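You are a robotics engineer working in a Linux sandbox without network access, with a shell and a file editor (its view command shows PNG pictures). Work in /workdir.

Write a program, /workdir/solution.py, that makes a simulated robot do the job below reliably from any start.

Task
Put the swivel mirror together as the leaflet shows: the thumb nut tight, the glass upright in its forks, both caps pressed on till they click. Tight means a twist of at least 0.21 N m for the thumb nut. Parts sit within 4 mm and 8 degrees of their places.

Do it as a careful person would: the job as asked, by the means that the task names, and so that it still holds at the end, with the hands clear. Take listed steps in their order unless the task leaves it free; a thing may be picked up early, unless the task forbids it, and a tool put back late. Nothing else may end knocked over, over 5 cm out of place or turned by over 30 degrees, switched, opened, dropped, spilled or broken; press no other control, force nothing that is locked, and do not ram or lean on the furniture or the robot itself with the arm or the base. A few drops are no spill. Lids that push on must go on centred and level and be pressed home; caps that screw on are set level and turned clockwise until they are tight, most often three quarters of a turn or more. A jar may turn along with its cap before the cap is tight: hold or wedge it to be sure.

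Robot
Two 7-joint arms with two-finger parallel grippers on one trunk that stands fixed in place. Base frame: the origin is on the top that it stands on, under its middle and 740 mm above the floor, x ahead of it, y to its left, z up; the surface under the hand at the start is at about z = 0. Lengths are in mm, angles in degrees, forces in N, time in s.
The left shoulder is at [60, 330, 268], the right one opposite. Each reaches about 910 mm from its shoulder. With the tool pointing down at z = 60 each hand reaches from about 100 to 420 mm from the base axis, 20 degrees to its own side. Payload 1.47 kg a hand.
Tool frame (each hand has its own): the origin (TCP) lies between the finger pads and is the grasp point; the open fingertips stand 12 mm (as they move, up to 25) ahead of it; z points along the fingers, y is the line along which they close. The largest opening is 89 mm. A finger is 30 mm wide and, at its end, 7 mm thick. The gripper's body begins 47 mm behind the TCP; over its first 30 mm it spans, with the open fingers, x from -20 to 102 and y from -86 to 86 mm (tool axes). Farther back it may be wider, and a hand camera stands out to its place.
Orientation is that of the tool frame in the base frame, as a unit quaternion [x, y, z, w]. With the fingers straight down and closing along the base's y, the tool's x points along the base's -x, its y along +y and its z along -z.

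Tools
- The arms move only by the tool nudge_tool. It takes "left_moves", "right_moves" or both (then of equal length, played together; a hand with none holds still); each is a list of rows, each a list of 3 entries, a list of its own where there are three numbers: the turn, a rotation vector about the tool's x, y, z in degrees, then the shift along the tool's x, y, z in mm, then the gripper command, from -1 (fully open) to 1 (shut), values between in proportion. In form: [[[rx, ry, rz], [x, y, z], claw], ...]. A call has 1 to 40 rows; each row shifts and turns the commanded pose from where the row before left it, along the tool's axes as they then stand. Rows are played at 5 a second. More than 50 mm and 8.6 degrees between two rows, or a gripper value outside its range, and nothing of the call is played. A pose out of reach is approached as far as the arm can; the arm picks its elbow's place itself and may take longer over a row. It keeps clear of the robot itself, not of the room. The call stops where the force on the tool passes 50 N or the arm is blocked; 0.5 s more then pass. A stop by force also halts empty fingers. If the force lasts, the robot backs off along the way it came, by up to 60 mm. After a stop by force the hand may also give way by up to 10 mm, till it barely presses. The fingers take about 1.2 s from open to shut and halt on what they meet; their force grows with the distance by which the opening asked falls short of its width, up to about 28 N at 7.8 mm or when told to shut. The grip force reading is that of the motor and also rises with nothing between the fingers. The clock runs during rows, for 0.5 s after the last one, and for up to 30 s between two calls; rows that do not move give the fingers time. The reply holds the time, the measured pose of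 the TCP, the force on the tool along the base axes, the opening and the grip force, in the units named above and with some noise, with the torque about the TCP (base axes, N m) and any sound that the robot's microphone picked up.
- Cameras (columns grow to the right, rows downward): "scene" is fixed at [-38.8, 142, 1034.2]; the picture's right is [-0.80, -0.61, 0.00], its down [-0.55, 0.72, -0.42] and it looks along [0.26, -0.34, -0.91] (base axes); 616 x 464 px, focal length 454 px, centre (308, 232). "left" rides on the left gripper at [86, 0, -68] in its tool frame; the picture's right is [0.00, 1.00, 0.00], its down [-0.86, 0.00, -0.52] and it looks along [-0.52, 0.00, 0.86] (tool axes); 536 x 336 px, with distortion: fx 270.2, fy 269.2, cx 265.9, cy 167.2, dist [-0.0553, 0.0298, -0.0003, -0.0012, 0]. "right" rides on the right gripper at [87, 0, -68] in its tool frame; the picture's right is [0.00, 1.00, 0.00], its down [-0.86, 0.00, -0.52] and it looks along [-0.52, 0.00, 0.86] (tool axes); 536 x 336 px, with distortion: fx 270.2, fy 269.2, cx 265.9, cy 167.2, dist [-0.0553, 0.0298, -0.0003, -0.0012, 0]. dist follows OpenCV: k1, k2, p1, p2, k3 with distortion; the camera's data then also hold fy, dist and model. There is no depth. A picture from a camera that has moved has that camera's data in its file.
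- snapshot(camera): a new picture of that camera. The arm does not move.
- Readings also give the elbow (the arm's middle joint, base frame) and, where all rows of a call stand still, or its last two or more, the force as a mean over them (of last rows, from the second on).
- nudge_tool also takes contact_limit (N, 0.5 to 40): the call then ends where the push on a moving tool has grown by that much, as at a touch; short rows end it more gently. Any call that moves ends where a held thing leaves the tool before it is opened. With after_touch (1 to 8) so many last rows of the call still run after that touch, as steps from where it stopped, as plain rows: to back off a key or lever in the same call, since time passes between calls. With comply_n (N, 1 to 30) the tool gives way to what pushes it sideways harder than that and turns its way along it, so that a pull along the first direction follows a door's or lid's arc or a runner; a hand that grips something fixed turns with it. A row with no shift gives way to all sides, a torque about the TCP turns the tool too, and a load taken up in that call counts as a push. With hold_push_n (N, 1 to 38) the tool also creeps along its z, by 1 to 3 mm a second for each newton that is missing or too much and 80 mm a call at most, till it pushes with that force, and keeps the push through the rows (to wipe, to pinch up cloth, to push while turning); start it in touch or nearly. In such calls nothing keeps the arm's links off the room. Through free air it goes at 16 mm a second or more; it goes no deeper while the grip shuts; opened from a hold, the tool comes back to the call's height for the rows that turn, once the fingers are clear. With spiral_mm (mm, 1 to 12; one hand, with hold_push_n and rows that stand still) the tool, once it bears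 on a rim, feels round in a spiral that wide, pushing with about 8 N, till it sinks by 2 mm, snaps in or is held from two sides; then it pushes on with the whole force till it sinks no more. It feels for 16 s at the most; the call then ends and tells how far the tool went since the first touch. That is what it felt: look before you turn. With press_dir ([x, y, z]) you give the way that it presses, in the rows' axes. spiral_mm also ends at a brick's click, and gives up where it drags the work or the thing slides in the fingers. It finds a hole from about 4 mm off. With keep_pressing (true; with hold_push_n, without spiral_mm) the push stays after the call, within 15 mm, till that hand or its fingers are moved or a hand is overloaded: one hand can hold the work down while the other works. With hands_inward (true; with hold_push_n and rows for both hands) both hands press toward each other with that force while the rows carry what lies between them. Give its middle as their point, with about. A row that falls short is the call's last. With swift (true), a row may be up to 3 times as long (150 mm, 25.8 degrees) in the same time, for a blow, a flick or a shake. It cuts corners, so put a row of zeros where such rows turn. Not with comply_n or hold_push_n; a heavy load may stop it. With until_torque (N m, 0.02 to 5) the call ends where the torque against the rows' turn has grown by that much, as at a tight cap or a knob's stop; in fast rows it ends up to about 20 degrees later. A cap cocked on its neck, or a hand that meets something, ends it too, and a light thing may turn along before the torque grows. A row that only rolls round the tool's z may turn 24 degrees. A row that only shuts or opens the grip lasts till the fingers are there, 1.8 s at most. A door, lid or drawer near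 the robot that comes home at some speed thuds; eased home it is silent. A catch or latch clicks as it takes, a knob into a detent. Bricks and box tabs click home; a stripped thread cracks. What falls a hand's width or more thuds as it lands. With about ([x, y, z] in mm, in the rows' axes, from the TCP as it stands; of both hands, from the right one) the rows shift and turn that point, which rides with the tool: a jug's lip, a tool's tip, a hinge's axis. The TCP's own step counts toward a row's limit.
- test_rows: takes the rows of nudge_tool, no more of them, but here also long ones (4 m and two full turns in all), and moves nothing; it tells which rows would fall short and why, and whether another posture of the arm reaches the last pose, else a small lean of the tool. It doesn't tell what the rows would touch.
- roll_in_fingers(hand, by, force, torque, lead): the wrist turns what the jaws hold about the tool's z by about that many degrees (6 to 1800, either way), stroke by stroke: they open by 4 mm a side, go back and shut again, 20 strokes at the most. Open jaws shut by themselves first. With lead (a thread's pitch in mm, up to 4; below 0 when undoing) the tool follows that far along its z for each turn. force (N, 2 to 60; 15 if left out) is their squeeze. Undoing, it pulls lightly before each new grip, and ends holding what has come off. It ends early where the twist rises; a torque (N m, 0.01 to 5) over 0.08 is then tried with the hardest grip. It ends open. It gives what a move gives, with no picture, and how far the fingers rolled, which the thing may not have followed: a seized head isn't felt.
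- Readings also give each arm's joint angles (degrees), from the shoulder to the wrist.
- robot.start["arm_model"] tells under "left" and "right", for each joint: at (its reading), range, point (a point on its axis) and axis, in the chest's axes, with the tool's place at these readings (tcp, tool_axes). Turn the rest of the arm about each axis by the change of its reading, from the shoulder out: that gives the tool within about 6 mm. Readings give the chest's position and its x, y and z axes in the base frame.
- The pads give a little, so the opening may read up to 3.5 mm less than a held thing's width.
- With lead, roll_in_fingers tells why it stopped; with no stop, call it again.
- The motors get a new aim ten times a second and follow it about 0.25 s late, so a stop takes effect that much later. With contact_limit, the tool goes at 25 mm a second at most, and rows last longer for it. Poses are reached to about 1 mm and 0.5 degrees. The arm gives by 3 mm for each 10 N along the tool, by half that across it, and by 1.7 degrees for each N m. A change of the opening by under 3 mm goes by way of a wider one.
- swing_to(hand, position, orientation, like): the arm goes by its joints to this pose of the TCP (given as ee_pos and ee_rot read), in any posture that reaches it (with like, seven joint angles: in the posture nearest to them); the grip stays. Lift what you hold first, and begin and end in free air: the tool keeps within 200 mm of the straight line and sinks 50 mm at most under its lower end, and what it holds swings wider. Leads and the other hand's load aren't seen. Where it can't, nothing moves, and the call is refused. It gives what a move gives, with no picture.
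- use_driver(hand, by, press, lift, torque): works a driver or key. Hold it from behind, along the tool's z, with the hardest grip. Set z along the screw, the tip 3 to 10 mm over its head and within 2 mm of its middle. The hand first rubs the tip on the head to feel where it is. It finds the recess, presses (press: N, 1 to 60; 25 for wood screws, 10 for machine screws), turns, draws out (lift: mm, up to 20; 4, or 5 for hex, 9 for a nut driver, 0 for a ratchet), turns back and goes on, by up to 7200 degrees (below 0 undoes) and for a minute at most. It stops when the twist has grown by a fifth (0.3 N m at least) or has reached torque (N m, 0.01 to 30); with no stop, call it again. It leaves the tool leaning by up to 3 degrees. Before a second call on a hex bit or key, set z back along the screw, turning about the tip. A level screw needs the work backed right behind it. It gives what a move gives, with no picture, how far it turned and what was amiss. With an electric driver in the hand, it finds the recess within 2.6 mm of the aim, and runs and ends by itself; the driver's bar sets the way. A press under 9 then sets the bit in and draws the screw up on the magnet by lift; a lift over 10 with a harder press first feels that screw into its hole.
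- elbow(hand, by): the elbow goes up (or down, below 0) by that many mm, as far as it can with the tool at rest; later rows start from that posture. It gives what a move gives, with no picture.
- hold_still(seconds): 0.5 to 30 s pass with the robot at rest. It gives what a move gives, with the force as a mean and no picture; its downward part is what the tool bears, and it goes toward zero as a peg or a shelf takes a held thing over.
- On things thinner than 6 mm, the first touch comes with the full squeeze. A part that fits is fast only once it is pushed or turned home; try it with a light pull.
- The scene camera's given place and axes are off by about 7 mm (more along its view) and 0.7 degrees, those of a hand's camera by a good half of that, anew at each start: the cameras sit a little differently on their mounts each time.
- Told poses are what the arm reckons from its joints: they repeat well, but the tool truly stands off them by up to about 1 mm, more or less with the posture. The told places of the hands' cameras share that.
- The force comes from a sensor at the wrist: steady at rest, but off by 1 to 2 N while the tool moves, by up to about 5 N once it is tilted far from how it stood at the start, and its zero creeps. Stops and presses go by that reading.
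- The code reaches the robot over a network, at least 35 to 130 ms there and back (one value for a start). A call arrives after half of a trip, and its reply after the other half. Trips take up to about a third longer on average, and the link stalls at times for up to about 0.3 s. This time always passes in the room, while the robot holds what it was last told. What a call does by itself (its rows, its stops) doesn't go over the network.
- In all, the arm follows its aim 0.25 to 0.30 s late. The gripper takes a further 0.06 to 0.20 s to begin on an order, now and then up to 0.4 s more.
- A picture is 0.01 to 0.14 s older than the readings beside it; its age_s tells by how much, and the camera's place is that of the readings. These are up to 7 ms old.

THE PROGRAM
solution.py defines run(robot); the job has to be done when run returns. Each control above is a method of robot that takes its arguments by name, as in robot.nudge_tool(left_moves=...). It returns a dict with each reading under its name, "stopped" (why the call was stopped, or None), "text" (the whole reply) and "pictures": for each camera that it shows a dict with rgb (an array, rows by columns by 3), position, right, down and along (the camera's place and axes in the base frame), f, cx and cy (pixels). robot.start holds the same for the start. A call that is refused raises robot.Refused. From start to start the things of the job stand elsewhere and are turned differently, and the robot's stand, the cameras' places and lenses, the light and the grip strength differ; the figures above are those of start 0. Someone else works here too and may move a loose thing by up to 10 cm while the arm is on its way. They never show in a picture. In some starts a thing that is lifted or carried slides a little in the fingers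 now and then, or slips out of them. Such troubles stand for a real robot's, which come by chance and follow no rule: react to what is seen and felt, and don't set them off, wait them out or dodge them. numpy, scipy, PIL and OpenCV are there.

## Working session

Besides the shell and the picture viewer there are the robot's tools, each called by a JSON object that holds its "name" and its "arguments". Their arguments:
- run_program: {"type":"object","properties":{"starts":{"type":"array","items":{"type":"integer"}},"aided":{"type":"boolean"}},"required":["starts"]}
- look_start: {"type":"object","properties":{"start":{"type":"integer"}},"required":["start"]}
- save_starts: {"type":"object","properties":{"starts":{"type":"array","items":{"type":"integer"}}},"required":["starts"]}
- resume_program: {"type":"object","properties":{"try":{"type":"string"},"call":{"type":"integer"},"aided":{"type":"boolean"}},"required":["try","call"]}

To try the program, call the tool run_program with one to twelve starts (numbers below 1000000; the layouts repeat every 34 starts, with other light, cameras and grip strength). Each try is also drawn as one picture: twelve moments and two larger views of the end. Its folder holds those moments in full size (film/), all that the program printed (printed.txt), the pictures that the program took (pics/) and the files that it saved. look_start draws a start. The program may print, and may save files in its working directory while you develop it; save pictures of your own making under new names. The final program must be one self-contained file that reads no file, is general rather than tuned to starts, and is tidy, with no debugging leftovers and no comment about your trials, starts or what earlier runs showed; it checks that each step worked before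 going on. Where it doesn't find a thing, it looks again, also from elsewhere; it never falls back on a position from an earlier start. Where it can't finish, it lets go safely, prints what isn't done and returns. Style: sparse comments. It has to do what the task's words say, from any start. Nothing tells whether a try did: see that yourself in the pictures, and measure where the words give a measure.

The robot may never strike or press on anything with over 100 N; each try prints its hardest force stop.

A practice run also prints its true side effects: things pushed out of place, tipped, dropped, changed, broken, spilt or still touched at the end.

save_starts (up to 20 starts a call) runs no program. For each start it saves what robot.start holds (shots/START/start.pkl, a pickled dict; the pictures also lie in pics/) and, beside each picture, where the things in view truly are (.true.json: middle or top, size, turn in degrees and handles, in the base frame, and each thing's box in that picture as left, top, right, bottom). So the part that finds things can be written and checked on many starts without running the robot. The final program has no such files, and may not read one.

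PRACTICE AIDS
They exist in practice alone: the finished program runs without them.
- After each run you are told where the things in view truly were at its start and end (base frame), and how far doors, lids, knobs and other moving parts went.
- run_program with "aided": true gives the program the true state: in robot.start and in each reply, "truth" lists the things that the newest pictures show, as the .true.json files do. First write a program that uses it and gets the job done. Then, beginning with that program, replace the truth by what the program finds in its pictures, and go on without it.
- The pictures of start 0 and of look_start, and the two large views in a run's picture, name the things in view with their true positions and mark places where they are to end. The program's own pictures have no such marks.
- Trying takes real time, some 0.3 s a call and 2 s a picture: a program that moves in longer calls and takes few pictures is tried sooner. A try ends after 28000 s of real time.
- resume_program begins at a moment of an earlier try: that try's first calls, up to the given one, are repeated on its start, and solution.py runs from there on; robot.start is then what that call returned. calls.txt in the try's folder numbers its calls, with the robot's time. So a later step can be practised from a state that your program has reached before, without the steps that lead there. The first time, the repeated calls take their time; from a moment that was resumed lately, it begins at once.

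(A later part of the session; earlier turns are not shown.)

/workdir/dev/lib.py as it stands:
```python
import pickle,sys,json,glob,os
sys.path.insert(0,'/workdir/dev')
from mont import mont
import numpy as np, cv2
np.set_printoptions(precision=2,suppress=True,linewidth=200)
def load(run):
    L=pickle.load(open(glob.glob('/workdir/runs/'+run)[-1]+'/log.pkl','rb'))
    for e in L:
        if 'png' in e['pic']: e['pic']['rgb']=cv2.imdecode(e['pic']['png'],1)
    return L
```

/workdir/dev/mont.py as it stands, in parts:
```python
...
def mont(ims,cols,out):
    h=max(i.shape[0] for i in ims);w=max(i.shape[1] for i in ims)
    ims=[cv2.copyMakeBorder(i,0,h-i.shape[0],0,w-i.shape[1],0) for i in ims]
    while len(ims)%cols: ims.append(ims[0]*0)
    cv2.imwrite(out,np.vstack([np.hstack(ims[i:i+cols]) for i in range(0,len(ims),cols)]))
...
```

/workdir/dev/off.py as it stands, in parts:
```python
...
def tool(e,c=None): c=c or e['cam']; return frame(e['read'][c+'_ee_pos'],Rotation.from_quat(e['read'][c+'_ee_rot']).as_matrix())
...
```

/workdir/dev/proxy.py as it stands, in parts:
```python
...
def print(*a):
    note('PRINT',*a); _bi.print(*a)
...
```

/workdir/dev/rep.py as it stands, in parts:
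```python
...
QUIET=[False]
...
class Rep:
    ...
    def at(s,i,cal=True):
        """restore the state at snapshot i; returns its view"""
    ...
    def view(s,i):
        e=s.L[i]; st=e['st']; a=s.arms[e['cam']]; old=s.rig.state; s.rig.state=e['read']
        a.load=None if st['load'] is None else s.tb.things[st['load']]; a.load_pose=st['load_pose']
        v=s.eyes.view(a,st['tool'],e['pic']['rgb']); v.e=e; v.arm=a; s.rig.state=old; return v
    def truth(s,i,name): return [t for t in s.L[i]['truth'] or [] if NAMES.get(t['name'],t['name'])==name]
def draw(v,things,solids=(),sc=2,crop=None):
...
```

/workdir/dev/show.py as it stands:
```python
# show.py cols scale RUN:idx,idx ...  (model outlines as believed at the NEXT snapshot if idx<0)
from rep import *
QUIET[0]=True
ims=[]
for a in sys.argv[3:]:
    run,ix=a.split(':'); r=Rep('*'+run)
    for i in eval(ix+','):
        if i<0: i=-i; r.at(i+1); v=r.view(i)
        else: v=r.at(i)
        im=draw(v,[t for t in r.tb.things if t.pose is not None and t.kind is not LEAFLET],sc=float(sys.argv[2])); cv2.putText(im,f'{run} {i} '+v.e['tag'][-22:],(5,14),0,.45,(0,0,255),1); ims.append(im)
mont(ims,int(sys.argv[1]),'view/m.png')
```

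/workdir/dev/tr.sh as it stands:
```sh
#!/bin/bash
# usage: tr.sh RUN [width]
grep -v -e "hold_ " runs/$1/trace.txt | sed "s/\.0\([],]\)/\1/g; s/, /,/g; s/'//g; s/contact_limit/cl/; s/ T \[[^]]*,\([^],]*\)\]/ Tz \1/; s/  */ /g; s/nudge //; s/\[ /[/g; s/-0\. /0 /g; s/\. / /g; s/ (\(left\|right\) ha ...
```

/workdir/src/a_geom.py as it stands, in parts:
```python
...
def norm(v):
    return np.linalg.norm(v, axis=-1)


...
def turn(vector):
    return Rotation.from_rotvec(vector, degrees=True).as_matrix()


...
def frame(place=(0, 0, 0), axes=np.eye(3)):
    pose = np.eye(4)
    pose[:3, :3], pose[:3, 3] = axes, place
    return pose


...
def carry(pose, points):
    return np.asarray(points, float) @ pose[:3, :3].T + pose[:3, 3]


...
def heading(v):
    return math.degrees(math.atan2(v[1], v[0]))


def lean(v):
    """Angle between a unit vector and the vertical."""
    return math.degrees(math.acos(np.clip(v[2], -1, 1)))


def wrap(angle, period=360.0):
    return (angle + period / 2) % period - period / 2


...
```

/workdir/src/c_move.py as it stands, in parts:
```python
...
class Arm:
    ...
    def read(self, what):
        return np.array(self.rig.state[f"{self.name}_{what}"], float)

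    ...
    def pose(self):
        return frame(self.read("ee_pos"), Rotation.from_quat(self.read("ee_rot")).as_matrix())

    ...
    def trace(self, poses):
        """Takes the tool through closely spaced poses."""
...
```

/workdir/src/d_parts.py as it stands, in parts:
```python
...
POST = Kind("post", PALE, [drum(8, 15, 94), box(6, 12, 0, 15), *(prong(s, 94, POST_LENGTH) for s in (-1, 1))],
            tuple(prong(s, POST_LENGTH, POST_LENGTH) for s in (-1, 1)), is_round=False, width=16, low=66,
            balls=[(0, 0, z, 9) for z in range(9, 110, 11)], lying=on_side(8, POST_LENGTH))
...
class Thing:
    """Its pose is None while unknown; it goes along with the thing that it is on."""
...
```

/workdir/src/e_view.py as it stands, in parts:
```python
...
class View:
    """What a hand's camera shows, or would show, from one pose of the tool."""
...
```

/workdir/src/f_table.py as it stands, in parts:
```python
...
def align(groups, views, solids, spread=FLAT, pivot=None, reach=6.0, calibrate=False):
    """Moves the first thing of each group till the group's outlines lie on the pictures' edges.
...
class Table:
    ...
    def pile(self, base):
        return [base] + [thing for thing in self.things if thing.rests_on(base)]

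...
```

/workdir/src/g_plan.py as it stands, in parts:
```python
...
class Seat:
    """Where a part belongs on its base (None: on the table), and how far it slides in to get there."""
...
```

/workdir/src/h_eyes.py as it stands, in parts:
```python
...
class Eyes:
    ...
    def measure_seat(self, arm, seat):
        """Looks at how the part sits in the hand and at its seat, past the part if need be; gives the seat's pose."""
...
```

```bash
cd /workdir && dev/tr.sh 016_start115 150 | awk '/PLAN glass/{c++} c>=1' | grep -v -e "ease/line" -e swing | head -36; cat > /tmp/a.py <<'E'
import sys; sys.path.insert(0,'/workdir/dev')
from rep import *
r=Rep(sys.argv[1]); last=None
for i in range(9,len(r.L)):
    s=[(n,t['centre'],t['yaw'],t['tilt']) for n in sys.argv[2].split(',') for t in r.truth(i,n)]
    v=np.array([[*c,y,t] for n,c,y,t in s])
    if last is None or v.shape!=last.shape or np.abs(v-last).max()>1.5: print(i,r.L[i]['tag'],str(s).replace('.0','').replace("'",'')); last=v
E
OMP_NUM_THREADS=1 python3 /tmp/a.py 016_start115 "foot,cross bar,glass" | tail -14; cp /tmp/a.py dev/tru.py
```

```text
PLAN glass left 4.92 tilt 30.00 seat [542.41 57.82 133.74]
#256 414/738 l reach_for/open_to/stay [510,330.1,349.7] F [-0.1,0.3,0.1] Tz -0.01 op 34.10 
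 make way right 46 [-15 -18 0 95 0 103 -0.] 398.95 True 474.47
#261 SNAP 44 left fit/pick/reach_for/look
 fit glass holder q 0.95 at [813.91 65.99 0.23] -178.27 moved [0.63 3.66 0.23] [0 0 -0.1] bare 0.00
#262 423/749 l pick/reach_for/line {cl: 5} [786.3,64.8,137.3] F [-0.2,-0.1,0] Tz -0.01 op 34.10 
#264 SNAP 45 left fit/pick/reach_for/look
 fit glass holder q 0.95 at [814.08 66.04 0.22] -178.19 moved [0.18 0.05 0.22] [0 0 0.08] bare 0.00
#265 426/753 l pick/reach_for/line {cl: 5} [786.2,64.6,112.2] F [-0.1,0.1,0.1] Tz -0.02 op 34.10 
#266 427/755 l grip/open_to/stay [786.2,64.7,112.2] F [-0.1,0.3,0] Tz -0.02 op 13.90 
#268 SNAP 46 left fit/pick/note_grip/look
#269 430/760 l back_out/rise/line [786.5,64.8,171.6] F [0.1,0,-1.7] Tz -0.03 op 13.90 
#273 SNAP 47 left fit/deliver/measure_seat/look
 slide glass q 0.94 0.94 [-0.11 0 0 ] 0.00
 seat seen 0.07
#276 SNAP 48 left deliver/measure_seat/peer/look
 fit foot q 0.77 at [544.39 58.3 0.47] 117.23 moved [1.98 0.48 0.47] [0 0 -0.] bare 0.00
 fit cross bar q 0.79 at [544.69 58.17 96.47] 140.14 moved [0.3 -0.13 0 ] [0 0 0.06] bare 0.00
 goal [544.69 58.17 134.47]
#282 449/788 l lower/rise/line {cl: 4.0} [523.7,76.3,247.2] F [-0.1,0.1,-1.5] Tz 0.01 op 13.90 
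#283 452/791 l lower/rise/line {cl: 4.0} [524.1,76.3,242.6] F [-0.2,0.1,-0.6] Tz -0.01 op 13.90 STOP row 8: touch
 lowered [0.64 0.16 0.11]
 seated [0.64 0.16 0.11]
#284 454/793 l back_out/open_to/stay [523.8,77.3,242.5] F [-0.2,0,0.3] Tz 0 op 26.40 
#285 455/795 l back_out/rise/line [523.2,77.3,292.3] F [-0.1,0.3,0.1] Tz -0.03 op 26.40 
#287 SNAP 49 left fit/deliver/confirm/look
 fit foot q 0.56 at [544.53 58.77 -0.32] 117.11 moved [0.14 0.47 -0.32] [0 0 -0.12] bare 0.00
 fit glass q 0.91 at [544.7 58.98 133.68] 139.96 moved [-0.5 -0.59 -0.01] [-0.57 0.48 0 ] bare 0.00
 fit glass q 0.90 at [545.19 59.52 133.68] 139.96 moved [0.49 0.54 0 ] [0.29 -0.24 0 ] bare 0.00
DONE fit the glass
PLAN cap left 4.40 tilt 0.00 seat [487.87 106.37 202.68]
#288 459/799 l reach_for/open_to/stay [523.3,77.1,291.8] F [-0.1,0.2,0.3] Tz -0.01 op 43.10 
#292 SNAP 50 left fit/pick/reach_for/look
 fit cap q 0.90 at [527.37 -85.62 -0.23] 128.78 moved [1.07 2.33 -0.23] [0 0 0.] bare 0.00
#293 466/807 l pick/reach_for/line {cl: 5} [526.7,-86.1,51.3] F [0.2,0.2,0] Tz -0.02 op 43.10 
#295 SNAP 51 left fit/pick/reach_for/look
9 #32 pick/reach_for [(foot, [543, 61, 62], 128, 0), (cross bar, [278, 100, 8], 16, 0), (glass, [813, 66, 64], 2, 1)]
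23 #108 deliver/measure_seat [(foot, [542, 60, 62], 128, 0), (cross bar, [540, 59, 161], -40, 0), (glass, [813, 66, 64], 2, 1)]
24 #118 deliver/confirm [(foot, [542, 60, 62], 128, 0), (cross bar, [543, 60, 104], -40, 0), (glass, [813, 66, 64], 2, 1)]
47 #273 deliver/measure_seat [(foot, [543, 59, 62], 128, 0), (cross bar, [544, 59, 104], -40, 0), (glass, [541, 58, 245], -40, 1)]
48 #276 measure_seat/peer [(foot, [543, 59, 62], 128, 0), (cross bar, [544, 59, 104], -40, 0), (glass, [479, -51, 305], -40, 1)]
49 #287 deliver/confirm [(foot, [543, 59, 62], 128, 0), (cross bar, [544, 59, 104], -40, 0), (glass, [544, 59, 194], -40, 0)]
57 #422 deliver/measure_seat [(foot, [543, 59, 62], 128, 0), (cross bar, [544, 59, 104], -40, 0), (glass, [544, 58, 194], -40, 9)]
69 #884 straighten/glass_tilt [(foot, [543, 59, 62], 128, 0), (cross bar, [544, 59, 104], -40, 0), (glass, [544, 58, 194], -40, 1)]
```

```bash
cd /workdir && OMP_NUM_THREADS=1 python3 dev/tru.py 016_start115 "post" | tail -7;  dev/tr.sh 016_start115 150 | awk '/PLAN post/{c++} c>=1' | grep -e "fit post q" -e goal -e PRINT -e "measure_seat" -e seated; OMP_NUM_THREADS=1 python3 dev/show.py 2 1.8 016_start115:49,53,56,57
```

```text
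9 #32 pick/reach_for [(post, [615, -210, 61], 5, 0), (post, [678, -204, 61], 5, 0)]
37 #219 deliver/measure_seat [(post, [614, -210, 61], 5, 0), (post, [600, 11, 224], -40, 0)]
38 #228 deliver/confirm [(post, [614, -210, 61], 5, 0), (post, [601, 11, 154], -40, 0)]
42 #245 deliver/measure_seat [(post, [487, 106, 224], -39, 0), (post, [601, 11, 154], -40, 0)]
43 #255 deliver/confirm [(post, [487, 106, 154], -39, 0), (post, [600, 11, 154], -40, 0)]
#219 SNAP 37 right fit/deliver/measure_seat/look
 goal [599.77 10.54 96.83]
 seated [-0.42 0.43 -0.58]
 fit post q 0.57 at [598.89 9.84 96.05] 139.86 moved [-0.51 -0.96 -0.47] [-0.5 0.66 -0.31] bare 0.00
#245 SNAP 42 right fit/deliver/measure_seat/look
 goal [486.31 104.97 96.96]
 seated [-0.53 0.12 -1.17]
 fit post q 0.69 at [485.73 104.96 96.41] 140.06 moved [0.09 -0.33 -0.33] [-0.62 0.46 -0.03] bare 0.00
#273 SNAP 47 left fit/deliver/measure_seat/look
#276 SNAP 48 left deliver/measure_seat/peer/look
 goal [544.69 58.17 134.47]
 seated [0.64 0.16 0.11]
#304 SNAP 53 left fit/deliver/measure_seat/look
PRINT the foot is not where it was
#316 SNAP 56 left fit/deliver/measure_seat/look
 fit post q 0.44 at [482.53 110.53 97.03] 139.35 moved [-3.14 1.39 0 ] [-0.28 0.29 0.46] bare 0.00
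 goal [483.07 111.05 203.02]
PRINT the cap didnt click
#422 SNAP 57 left fit/deliver/measure_seat/look
 fit post q 0.38 at [481.91 112.07 97.06] 138.36 moved [-1.02 0.92 0 ] [0.12 -0.05 0.76] bare 0.03
 goal [481.82 111.85 203.06]
PRINT the cap didnt click
#528 SNAP 58 left fit/deliver/measure_seat/look
 fit post q 0.38 at [481.66 112.74 96.98] 135.91 moved [-0.17 0.54 0 ] [0.02 -0.08 -0.17] bare 0.03
 goal [481.52 112.7 202.98]
PRINT the cap didnt click
#635 SNAP 59 left fit/deliver/measure_seat/look
 fit post q 0.45 at [483.78 110.18 96.91] 136.14 moved [-0.95 -0.02 0 ] [-0.16 0.26 -0.26] bare 0.00
 goal [484.26 110.47 202.91]
PRINT the cap didnt click
#743 SNAP 60 left fit/deliver/measure_seat/look
 fit post q 0.41 at [485.72 108.28 96.97] 137.07 moved [-1.49 -0.02 0 ] [-0.13 0.43 0.55] bare 0.00
 goal [486.51 108.51 202.97]
#793 SNAP 65 left fit/deliver/measure_seat/look
 fit post q 0.52 at [601.52 11.51 97.24] 138.89 moved [1.93 2.58 0.01] [0.63 -0.56 0.47] bare 0.00
 goal [600.48 10.35 203.23]
PRINT The mirror is put together.
```

View /workdir/view/m.png

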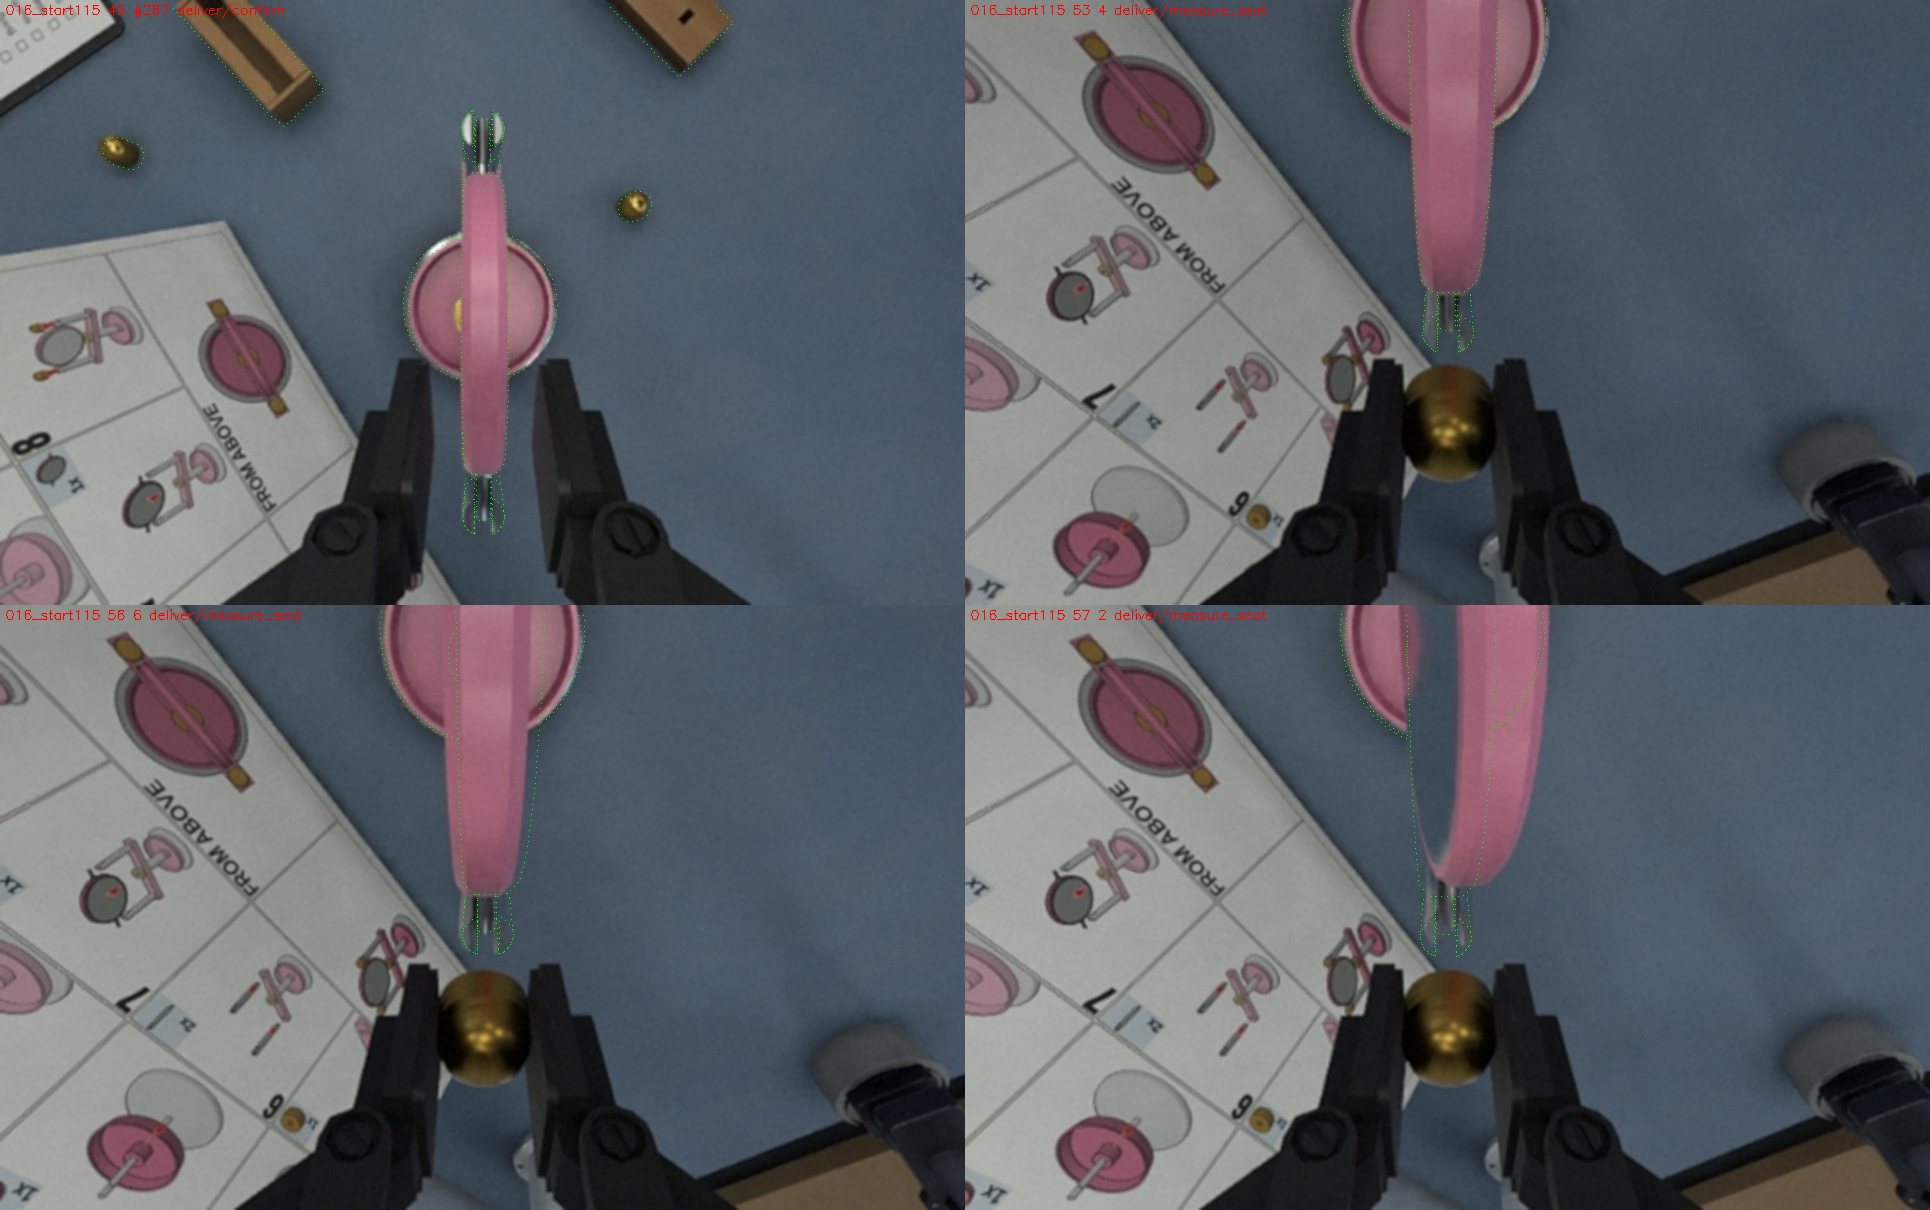

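```bash
cd /workdir && cat > dev/t19.py <<'E'
# cap aim error against view direction
from rep import *
import re
QUIET[0]=True
for d in sorted(glob.glob('runs/'+sys.argv[1])):
    r=Rep(d[5:]); T=open(d+'/trace.txt').read()
    for blk in T.split('PLAN cap')[1:]:
        low=re.findall(r'lowered \[(.*?)\]',blk); g=re.findall(r'goal \[(.*?)\]',blk)
        if not low or 'snap' not in blk: continue
        true=np.array(g[-1].split(),float)+np.array(low[-1].split(),float)
        i=int(re.search(r'SNAP (\d+) \w+ \S*measure_seat/look',blk)[1]); v=r.at(i); tb=r.tb
        post=min(tb.posts,key=lambda p:norm((p.pose[:3,3]-true)[:2])); prior=carry(post.pose,Z*115)
        inward=tb.foot.pose[:3,3]-prior; R=turn(Z*heading(inward))
        r.eyes.look=lambda arm:v; r.eyes.follow_slide=lambda *a:0; r.eyes.peer=lambda *a,**k:[]; v.arm.travel=lambda *a:0
        seat=Seat(post,frame(Z*106),9)
        try: p=r.eyes.measure_seat(v.arm,seat)[:3,3]
        except Trouble as e: p=true*np.nan
        q=re.findall(r'fit (?:foot|post) q (\S+)',blk)[:2]
        print(d[-12:],i,'cam yaw %4.0f'%wrap(heading(v.tool[:3,0])-heading(inward)),'tilt %.0f'%lean(-v.tool[:3,2]),'q',q,'prior',((prior-true)@R)[:2].round(1),'fit',((p-true)@R)[:2].round(1),'pecks',len(low))
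E
OMP_NUM_THREADS=1 python3 dev/t19.py "01[56]_*"
```

```text
015_start103 65 cam yaw    0 tilt 0 q ['0.79', '0.83'] prior [-0.9 -0.5] fit [-0.4 -0.9] pecks 2
015_start104 57 cam yaw   -0 tilt 15 q ['0.52', '0.57'] prior [-0.7  0.3] fit [ 0.9 -0. ] pecks 3
015_start104 62 cam yaw   -0 tilt 0 q ['0.47', '0.82'] prior [-1.8 -4.9] fit [0.3 0. ] pecks 1
015_start105 62 cam yaw   -0 tilt 0 q ['0.45', '0.66'] prior [-1.4  0.5] fit [-0.1 -0. ] pecks 1
015_start105 67 cam yaw -180 tilt 0 q ['0.76', '0.82'] prior [ 1.8 -0.6] fit [1.  0.3] pecks 1
015_start106 57 cam yaw -180 tilt 0 q ['0.89', '0.84'] prior [ 0.2 -0.4] fit [ 0.2 -0.2] pecks 1
015_start106 66 cam yaw    0 tilt 0 q ['0.63', '0.88'] prior [-0.1  0. ] fit [ 0.2 -0.1] pecks 1
015_start111 60 cam yaw -180 tilt 15 q ['0.78', '0.72'] prior [ 1.  -0.5] fit [-0.4  0. ] pecks 1
015_start113 54 cam yaw  180 tilt 0 q ['0.61', '0.79'] prior [ 2.4 -0.2] fit [ 0.5 -2.1] pecks 1
015_start113 62 cam yaw   -0 tilt 0 q ['0.66', '0.89'] prior [-1.4 -0.5] fit [-0.1 -0.5] pecks 1
016_start102 60 cam yaw   -0 tilt 15 q ['0.85', '0.85'] prior [-0.5 -0.1] fit [0.6 0.3] pecks 1
016_start102 65 cam yaw -180 tilt 0 q ['0.82', '0.76'] prior [-0.5 -2.1] fit [ 0.5 -0.1] pecks 1
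016_start103 61 cam yaw    0 tilt 0 q ['0.63', '0.66'] prior [-0.7  1.5] fit [ 0.9 -0. ] pecks 5
016_start103 66 cam yaw -180 tilt 0 q ['0.79', '0.80'] prior [-0.  -0.5] fit [ 0.1 -0.4] pecks 1
016_start109 55 cam yaw  180 tilt 0 q ['0.76', '0.79'] prior [ 0.7 -0.8] fit [ 0.4 -0.2] pecks 1
016_start109 60 cam yaw -180 tilt 0 q ['0.82', '0.79'] prior [0.5 0.7] fit [0.1 0.3] pecks 1
016_start114 63 cam yaw -165 tilt 0 q ['0.85', '0.85'] prior [1.9 0.4] fit [0.9 0.5] pecks 1
016_start114 68 cam yaw  -15 tilt 0 q ['0.71', '0.69'] prior [-0.5  0.9] fit [-0.3  0.6] pecks 1
016_start115 53 cam yaw   -0 tilt 0 q ['0.39', '0.71'] prior [ 1.6 -0.1] fit [nan nan] pecks 73
016_start115 65 cam yaw -180 tilt 15 q ['0.57', '0.52'] prior [0.3 7.7] fit [0.2 1.4] pecks 7
016_start116 53 cam yaw   -0 tilt 0 q ['0.74', '0.76'] prior [-1.4  0.6] fit [0.1 0.1] pecks 1
016_start116 65 cam yaw  180 tilt 0 q ['0.75', '0.76'] prior [-0.3 -0.3] fit [-0.4  0.4] pecks 3
016_start119 53 cam yaw -165 tilt 0 q ['0.86', '0.85'] prior [ 0.4 -0.4] fit [-0.  -0.1] pecks 1
016_start119 58 cam yaw  -15 tilt 0 q ['0.63', '0.58'] prior [1.1 0.6] fit [0.6 0.4] pecks 1
016_start122 61 cam yaw   15 tilt 0 q ['0.51', '0.50'] prior [-0.2 -1.1] fit [ 0.3 -0.5] pecks 1
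016_start122 66 cam yaw  165 tilt 0 q ['0.79', '0.67'] prior [0.4 0.3] fit [ 0.5 -0.4] pecks 1
```

```bash
cd /workdir && for s in 114 116; do OMP_NUM_THREADS=1 python3 dev/tru.py 016_start$s "foot"; done; dev/tr.sh 016_start114 170 | grep -B17 -A8 "post doesnt" | grep -v -e "ease/line"; for s in 102 103 109 114 115 116 119 122; do echo $s $(grep -e "glass tilt" runs/016_start$s/trace.txt | awk '{print $3}') $(OMP_NUM_THREADS=1 python3 dev/tru.py 016_start$s glass | tail -1 | sed 's/.*\[(//'); done
```

```text
9 #31 pick/reach_for [(foot, [305, -276, 62], -143, 0)]
47 #274 deliver/measure_seat [(foot, [311, -276, 62], -148, 0)]
48 #284 deliver/confirm [(foot, [314, -278, 62], -146, 0)]
9 #30 pick/reach_for [(foot, [216, -79, 62], 75, 0)]
38 #229 deliver/confirm [(foot, [211, -69, 62], 69, 0)]
 fit foot q 0.86 at [305.65 -276.31 -0.07] 43.97 moved [0.24 0.04 -0.07] [0 0 -0.38] bare 0.00
 fit cross bar q 0.91 at [305.99 -277.4 95.93] -0.96 moved [0.34 -1.09 0 ] [0 0 0.8] bare 0.00
 goal [379.98 -278.64 96.93]
#265 451/778 r lower/rise/line {cl: 4.0} [380.7,-278.3,201.8] F [1.2,0,0] Tz -0.01 op 16.10 STOP row 10: touch
 lowered [0.49 0.12 14.27]
#266 468/811 r slide_in/push/stay {hold_push_n: 4,press_dir: ..,spiral_mm: 2.5} [381.4,-280.1,202] F [1.2,3.8,2.2] Tz -0.02 op 16.10 the right tool went since the first t
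#267 469/814 r lower/rise/line {cl: 4.0} [380.9,-280.5,202.2] F [0.7,2.6,1.2] Tz -0.02 op 16.10 STOP row 3: touch
 lowered [0.54 -0.82 14.68]
#268 486/851 r slide_in/push/stay {hold_push_n: 4,press_dir: ..,spiral_mm: 4} [380.9,-280.1,202.5] F [-0.1,-0.9,3.5] Tz -0.01 op 16.10 the right tool went since the first
#269 487/854 r lower/rise/line {cl: 4.0} [380.9,-280.4,202.6] F [0.3,-0.2,0.8] Tz -0.01 op 16.10 STOP row 3: touch
 lowered [0.31 -1.84 15.07]
#270 505/901 r slide_in/push/stay {hold_push_n: 4,press_dir: ..,spiral_mm: 5} [386,-281.4,202.6] F [-0.7,1.4,3.3] Tz -0.01 op 16.10 the right tool went since the first to
 seated [4.79 -2.18 15.08]
PRINT the post doesnt go in
#271 507/905 r back_out/rise/line [386,-282.3,254.6] F [0.5,-0.3,-0.8] Tz -0.01 op 16.10 
#272 508/908 swing r travel/follow/swing dq 1 q [-22,-34,26,140,15,72,-18] [379.4,-278.6,256.7] F [0.7,-0.1,-0.6] Tz 0 op 16.10 
#274 SNAP 47 right fit/deliver/measure_seat/look
 slide post q 0.61 0.61 [0.86 0 0 ] 0.00
 seat seen 0.50
 fit foot q 0.90 at [311.14 -275.97 -0.29] 39.90 moved [5.49 0.34 -0.29] [0 0 -4.07] bare 0.00
 fit cross bar q 0.82 at [311.72 -276.53 95.71] -5.45 moved [0.58 -0.56 0 ] [0 0 0.38] bare 0.00
 goal [385.38 -283.56 96.71]
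102 -1.10 glass, [202, -138, 194], 38, 1)]
103 -8.45 5.07 11.61 -0.10 glass, [474, -104, 194], 15, 0)]
109 -8.64 -2.22 glass, [450, 22, 194], 70, 2)]
114 9.39 -1.02 glass, [314, -278, 194], -4, 1)]
115 -8.89 9.54 -1.11 glass, [544, 58, 194], -40, 1)]
116 5.36 -1.01 glass, [212, -68, 194], -126, 1)]
119 8.71 -2.66 glass, [226, -234, 194], 89, 2)]
122 -9.22 8.89 -9.39 8.94 -9.11 -0.65 glass, [352, 185, 194], 36, 0)]
```

```bash
cd /workdir && python3 - <<'E'
import glob,re,collections
D=collections.defaultdict(list)
for f in sorted(glob.glob('runs/01[567]_*/trace.txt')):
    for blk in open(f).read().split('  goal')[1:]:
        pass
    T=open(f).read()
    for m in re.finditer(r'  slide ([a-z ]+) q.*?(?=  slide|DONE|$)',T,re.S):
        b=m[0]
        if 'seated' in b:
            n=b.count('spiral_mm'); D[m[1]].append((f[7:17].replace('_start',':'),n,"doesn't go" in b))
for k,v in D.items(): print(k,len(v),[(a,n,'FAIL' if x else '') for a,n,x in v if n])
E
grep -e "^#266" -e "^#268" -e "^#270" runs/016_start114/trace.txt | sed 's/.*op 16//'; dev/tr.sh 016_start114 300 | sed -n '/#274/,/#284/p' | grep -v ease; dev/tr.sh 016_start116 300 | sed -n '/SNAP 37/,/SNAP 38/p' | grep -v ease; cat > /tmp/a.py <<'E'
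import sys; sys.path.insert(0,'/workdir/dev')
from rep import *
ims=[]
for run,ix in (('016_start114',(45,46,47)),('016_start116',(36,37,38))):
    r=Rep(run)
    for i in ix:
        r.at(i+1 if i not in(46,) else i); v=r.view(i); th=r.tb.pile(r.tb.foot)
        if v.arm.load: th=th+[Thing(v.arm.load.kind,local=v.tool@v.arm.load_pose)]
        v=View(v.camera,v.tool,v.opening,v.rgb)
        ims.append(draw(v,th,sc=2.4)[:,330:960]); print(i,[(t['centre'],t['yaw'],t['tilt']) for n in('post','cross bar') for t in r.truth(i,n)],heading(v.tool[:3,0]),lean(-v.tool[:3,2]))
mont(ims,3,'view/m.png')
E
OMP_NUM_THREADS=1 python3 /tmp/a.py
```

```text
dish 14 [('6:102', 1, ''), ('6:109', 1, ''), ('6:114', 1, ''), ('6:116', 1, ''), ('6:119', 1, ''), ('6:120', 2, ''), ('6:121', 1, ''), ('7:106', 1, ''), ('7:108', 1, ''), ('7:109', 1, '')]
sleeve 14 [('6:102', 1, ''), ('6:115', 1, ''), ('6:116', 1, ''), ('6:119', 1, ''), ('6:120', 2, ''), ('6:121', 1, ''), ('6:122', 1, ''), ('7:105', 1, ''), ('7:109', 1, '')]
cross bar 9 [('6:103', 1, ''), ('6:109', 1, ''), ('6:115', 1, ''), ('6:116', 1, ''), ('6:121', 1, ''), ('6:122', 1, '')]
post 17 [('6:102', 1, ''), ('6:103', 1, ''), ('6:109', 3, ''), ('6:109', 3, ''), ('6:114', 3, 'FAIL'), ('6:114', 1, ''), ('6:114', 1, ''), ('6:115', 1, ''), ('6:116', 1, ''), ('6:116', 1, ''), ('6:119', 1, ''), ('6:119', 1, ''), ('6:122', 1, ''), ('6:122', 1, '')]
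glass 8 []
.10 27.80  the right tool went since the first touch: [1.2, -2.0, 0.3]
.10 27.70  the right tool went since the first touch: [-0.4, 0.5, 0.4]
.10 27.80  the right tool went since the first touch: [4.9, -1.1, -0.2]
#274 SNAP 47 right fit/deliver/measure_seat/look
 slide post q 0.61 0.61 [0.86 0 0 ] 0.00
 seat seen 0.50
 fit foot q 0.90 at [311.14 -275.97 -0.29] 39.90 moved [5.49 0.34 -0.29] [0 0 -4.07] bare 0.00
 fit cross bar q 0.82 at [311.72 -276.53 95.71] -5.45 moved [0.58 -0.56 0 ] [0 0 0.38] bare 0.00
 goal [385.38 -283.56 96.71]
#279 517/924 r lower/rise/line {cl: 4.0} [384.2,-283.2,201.8] F [-0.5,-0.3,0.1] Tz -0.02 op 16.10 STOP row 10: touch
 lowered [-0.93 0.26 14.49]
#280 534/968 r slide_in/push/stay {hold_push_n: 4,press_dir: ..,spiral_mm: 2.5} [385.5,-284.3,190.3] F [1.2,-0.4,0.2] Tz -0.07 op 16.10 STOP row 3: it sank and bears again,or is held from two sides the right tool went since the first touch: [1,-1,-11.2]
 seated [0.64 0.45 3 ]
#281 535/970 r back_out/open_to/stay [385.4,-284.3,190.2] F [0.5,-0.4,-0.1] Tz -0.01 op 28.10 
#282 537/972 r back_out/rise/line [385.7,-283.8,256.9] F [0.5,-0.1,-0.4] Tz -0.01 op 28.10 
#284 SNAP 48 right fit/deliver/confirm/look
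#219 SNAP 37 left fit/deliver/measure_seat/look
 slide post q 0.82 0.82 [-0.24 0 0 ] -0.00
 seat seen 1.00
 fit foot q 0.94 at [217.6 -79.48 0.04] 76.25 moved [1.1 0.3 0.04] [0 0 0.19] bare 0.00
 fit cross bar q 0.98 at [217.85 -79.27 96.04] 59.07 moved [0.25 0.2 0 ] [0 0 0.03] bare 0.00
 goal [255.89 -15.8 97.04]
#224 382/679 l lower/rise/line {cl: 4.0} [255.5,-15.9,199.5] F [-0.7,0,-0.1] Tz 0.01 op 15.50 STOP row 13: touch
 lowered [-0.53 -0.18 12.63]
#225 401/723 l slide_in/push/stay {hold_push_n: 4,press_dir: ..,spiral_mm: 2.5} [256,-9.9,185.9] F [-0.3,-1.9,3.8] Tz 0 op 15.80 the left tool went since the first touch: [0.2,6,0]
 seated [-0.74 5.58 -0.96]
#226 403/725 l back_out/open_to/stay [255.9,-9.8,185.8] F [0.3,-0.1,-0.7] Tz 0.01 op 27.70 
#227 405/727 l back_out/rise/line [256.6,-8.2,252.1] F [-0.2,0.2,-0.6] Tz 0.01 op 28.10 
#229 SNAP 38 left fit/deliver/confirm/look
45 [([443.0, -369.0, 61.0], -35.0, 0), ([495.0, -405.0, 61.0], -35.0, 0), ([306.0, -277.0, 104.0], 179.0, 0)] -19.84579539521537 0.0913355343031748
46 [([442.0, -368.0, 61.0], -35.0, 0), ([380.0, -279.0, 223.0], 2.0, 1), ([306.0, -277.0, 104.0], 179.0, 0)] 13.771298377978752 0.14364675589178186
47 [([442.0, -368.0, 61.0], -35.0, 0), ([380.0, -279.0, 224.0], 2.0, 2), ([312.0, -276.0, 104.0], 174.0, 0)] 13.385174522174061 0.21588644462182316
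36 [([241.0, -205.0, 61.0], -68.0, 0), ([265.0, -265.0, 61.0], -68.0, 0), ([217.0, -79.0, 104.0], 59.0, 0)] 66.22150183809268 0.21273049658158644
37 [([241.0, -205.0, 61.0], -68.0, 0), ([255.0, -16.0, 224.0], -120.0, 0), ([217.0, -79.0, 104.0], 59.0, 0)] 14.147344644911676 0.3853100846900859
38 [([241.0, -205.0, 61.0], -68.0, 0), ([255.0, -9.0, 154.0], -125.0, 0), ([212.0, -69.0, 104.0], 54.0, 0)] 10.85701270571821 0.4433518420087905
```

View /workdir/view/m.png

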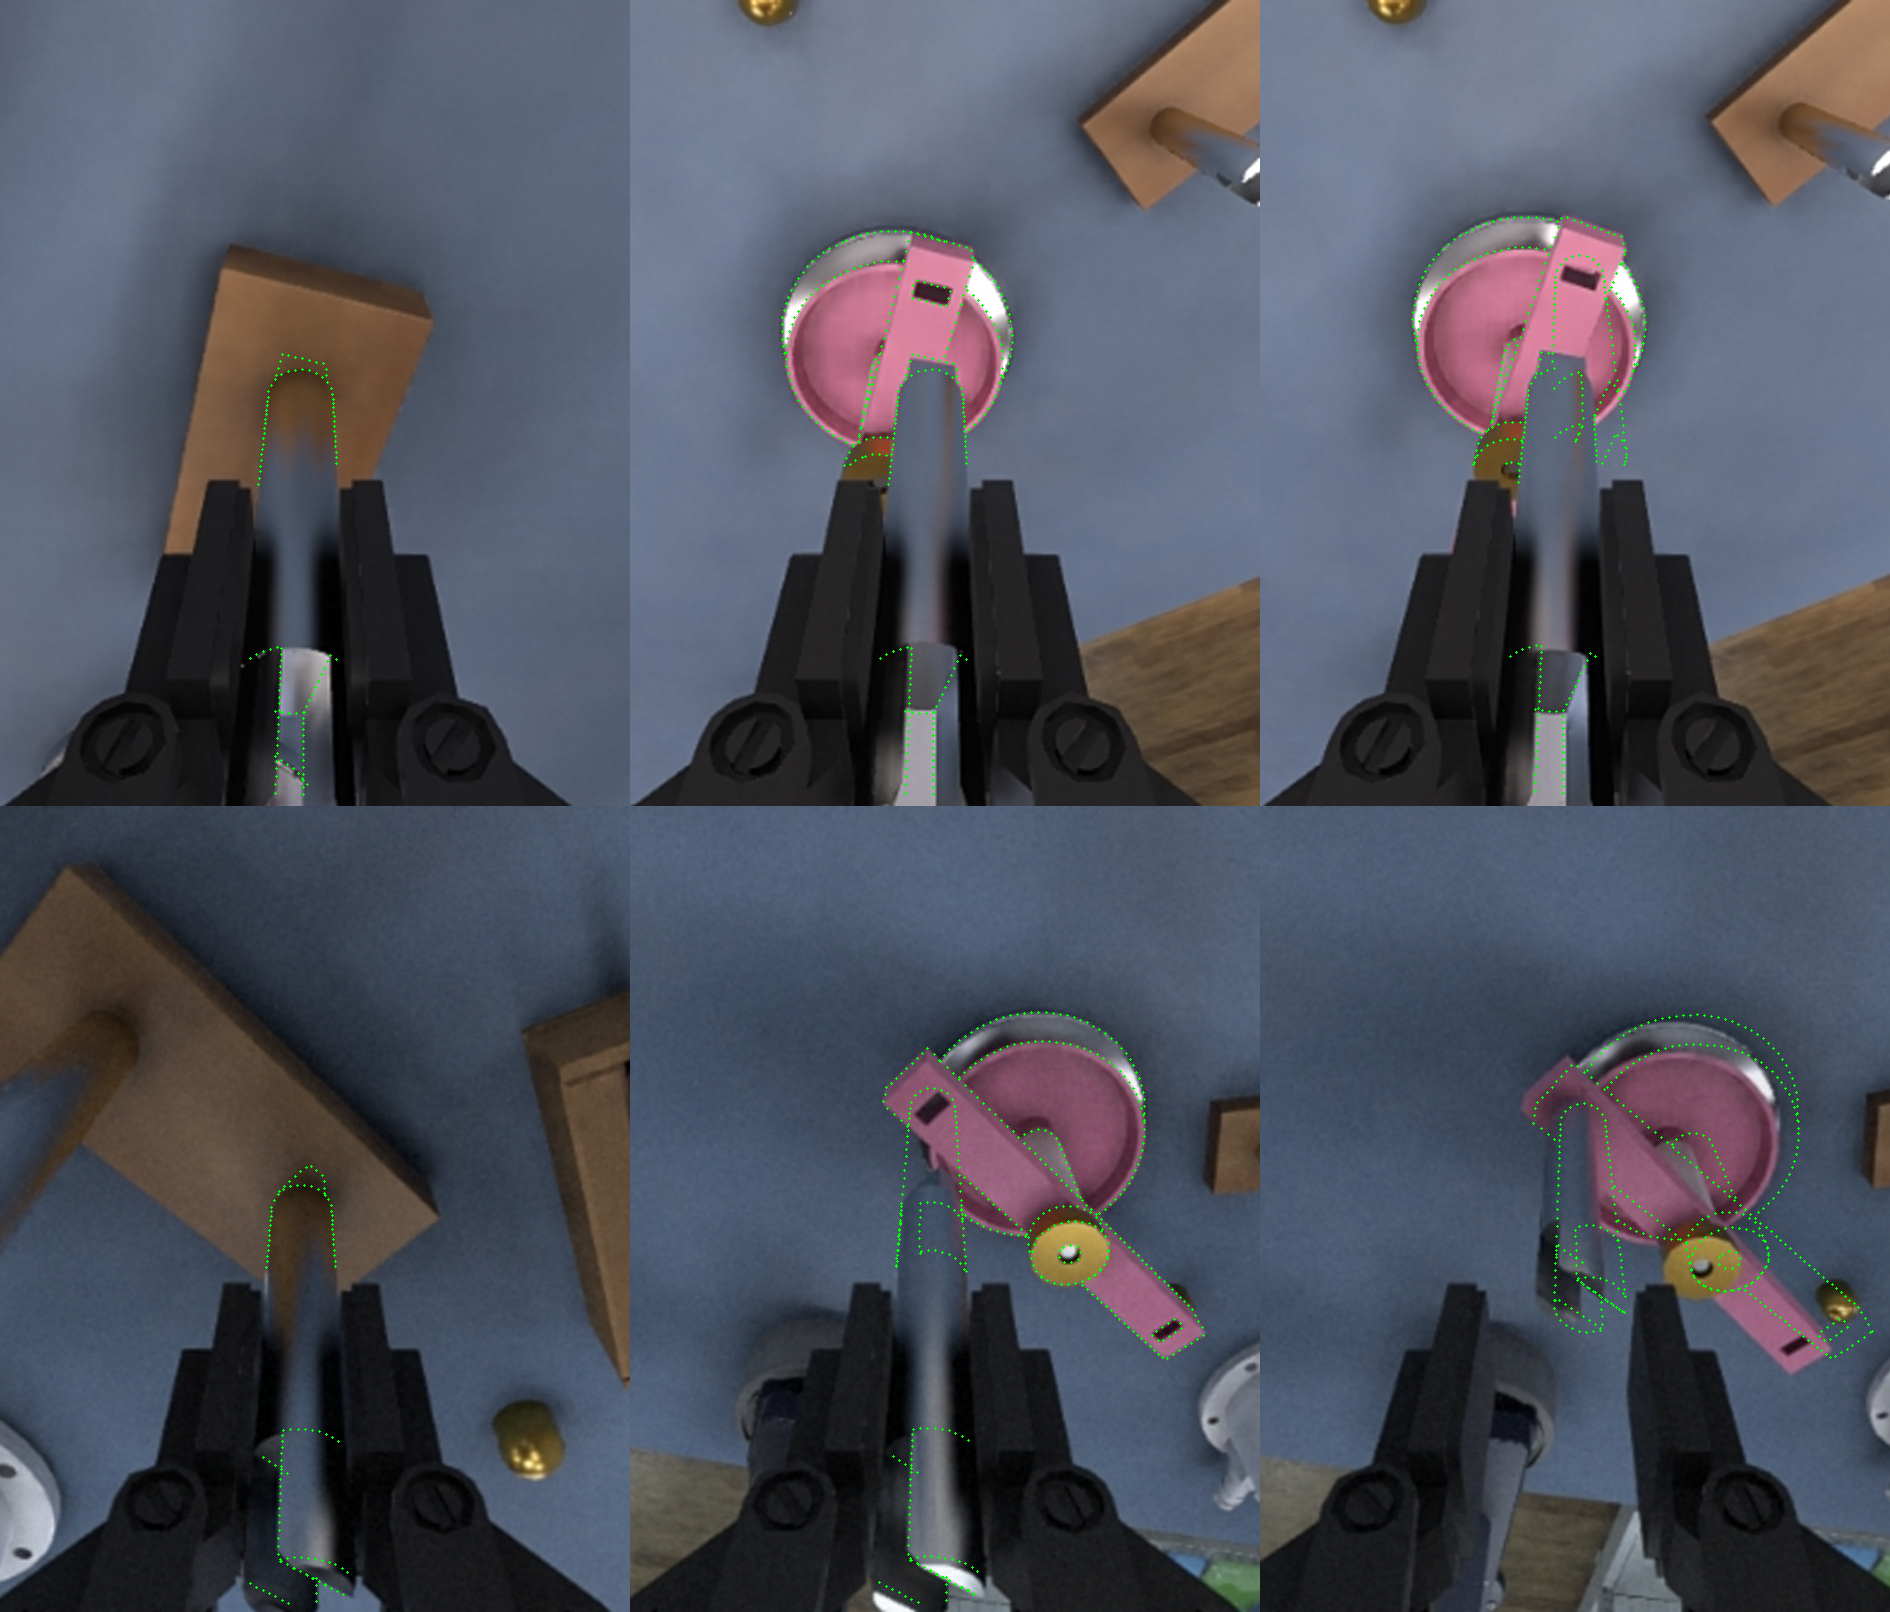

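```bash
cd /workdir && cat > dev/t20.py <<'E'
from rep import *
QUIET[0]=True
o=[]
for d in sorted(glob.glob('runs/'+sys.argv[1])):
    r=Rep(d[5:])
    for i,e in enumerate(r.L):
        if e and e['tag'].endswith('deliver/measure_seat'):
            v=r.at(i); a=v.arm
            if a.load.kind is POST:
                P=v.tool@a.load_pose; t=min(r.truth(i,'post'),key=lambda t:norm(np.array(t['centre'])-carry(P,Z*57)))
                view=View(v.camera,v.tool,v.opening,v.rgb); held=Thing(POST,local=P)
                q=align([[held]],[view],[],(.5,.5,.5,0,0,4),frame(carry(P,Z*75),P[:3,:3]),4)
                o.append((round(wrap(heading(P[:3,0])-heading(v.tool[:3,0]),180)),round(lean(-v.tool[:3,2])),d[-12:],i,'true-belief %.1f'%wrap(t['yaw']-heading(P[:3,0]),180),'seen %.1f q %.2f'%(wrap(heading(held.pose[:3,0])-heading(P[:3,0])),q)))
for x in sorted(o): print(*x)
E
OMP_NUM_THREADS=1 python3 dev/t20.py "01[56]_*"
```

```text
-75 0 016_start119 42 true-belief -0.2 seen -4.4 q 0.51
-75 1 016_start115 42 true-belief 0.8 seen 1.4 q 0.38
-60 32 015_start108 37 true-belief 0.2 seen 0.5 q 0.69
-45 0 015_start104 46 true-belief 0.3 seen -0.9 q 0.73
-45 0 016_start122 50 true-belief 0.1 seen -1.4 q 0.48
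-45 15 015_start105 46 true-belief -0.1 seen -0.8 q 0.64
-45 15 016_start102 45 true-belief -0.3 seen 0.5 q 0.80
-45 32 015_start106 46 true-belief -0.2 seen -1.3 q 0.81
-30 0 015_start104 41 true-belief 0.5 seen -1.0 q 0.67
-30 0 016_start114 52 true-belief -0.3 seen -0.3 q 0.79
-30 0 016_start115 37 true-belief -0.2 seen -1.6 q 0.52
-30 1 015_start111 41 true-belief -0.1 seen 4.1 q 0.51
-30 30 015_start105 51 true-belief -0.3 seen -0.4 q 0.65
-15 0 015_start111 46 true-belief -0.3 seen -0.2 q 0.64
-15 0 016_start114 46 true-belief 3.2 seen 2.8 q 0.82
-15 0 016_start114 47 true-belief 3.6 seen 2.8 q 0.78
0 0 015_start103 54 true-belief 0.2 seen -0.4 q 0.67
0 0 015_start113 38 true-belief -0.7 seen 1.1 q 0.81
0 0 015_start113 43 true-belief 0.3 seen 1.0 q 0.88
0 0 016_start103 46 true-belief -0.1 seen 2.2 q 0.62
0 0 016_start109 37 true-belief 5.6 seen 6.0 q 0.82
0 0 016_start109 43 true-belief -0.2 seen -0.5 q 0.78
0 15 015_start103 49 true-belief 0.2 seen 1.5 q 0.77
0 15 016_start103 41 true-belief 0.2 seen 1.3 q 0.79
0 30 015_start106 41 true-belief -0.2 seen 1.3 q 0.67
30 0 016_start119 37 true-belief -0.0 seen 1.8 q 0.78
30 0 016_start122 45 true-belief -0.3 seen 0.8 q 0.69
45 0 016_start116 37 true-belief 0.9 seen 1.8 q 0.72
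60 32 015_start108 42 true-belief 0.1 seen 2.4 q 0.87
75 0 016_start116 43 true-belief 0.6 seen -0.4 q 0.57
90 15 016_start102 50 true-belief -0.6 seen 1.2 q 0.76
```

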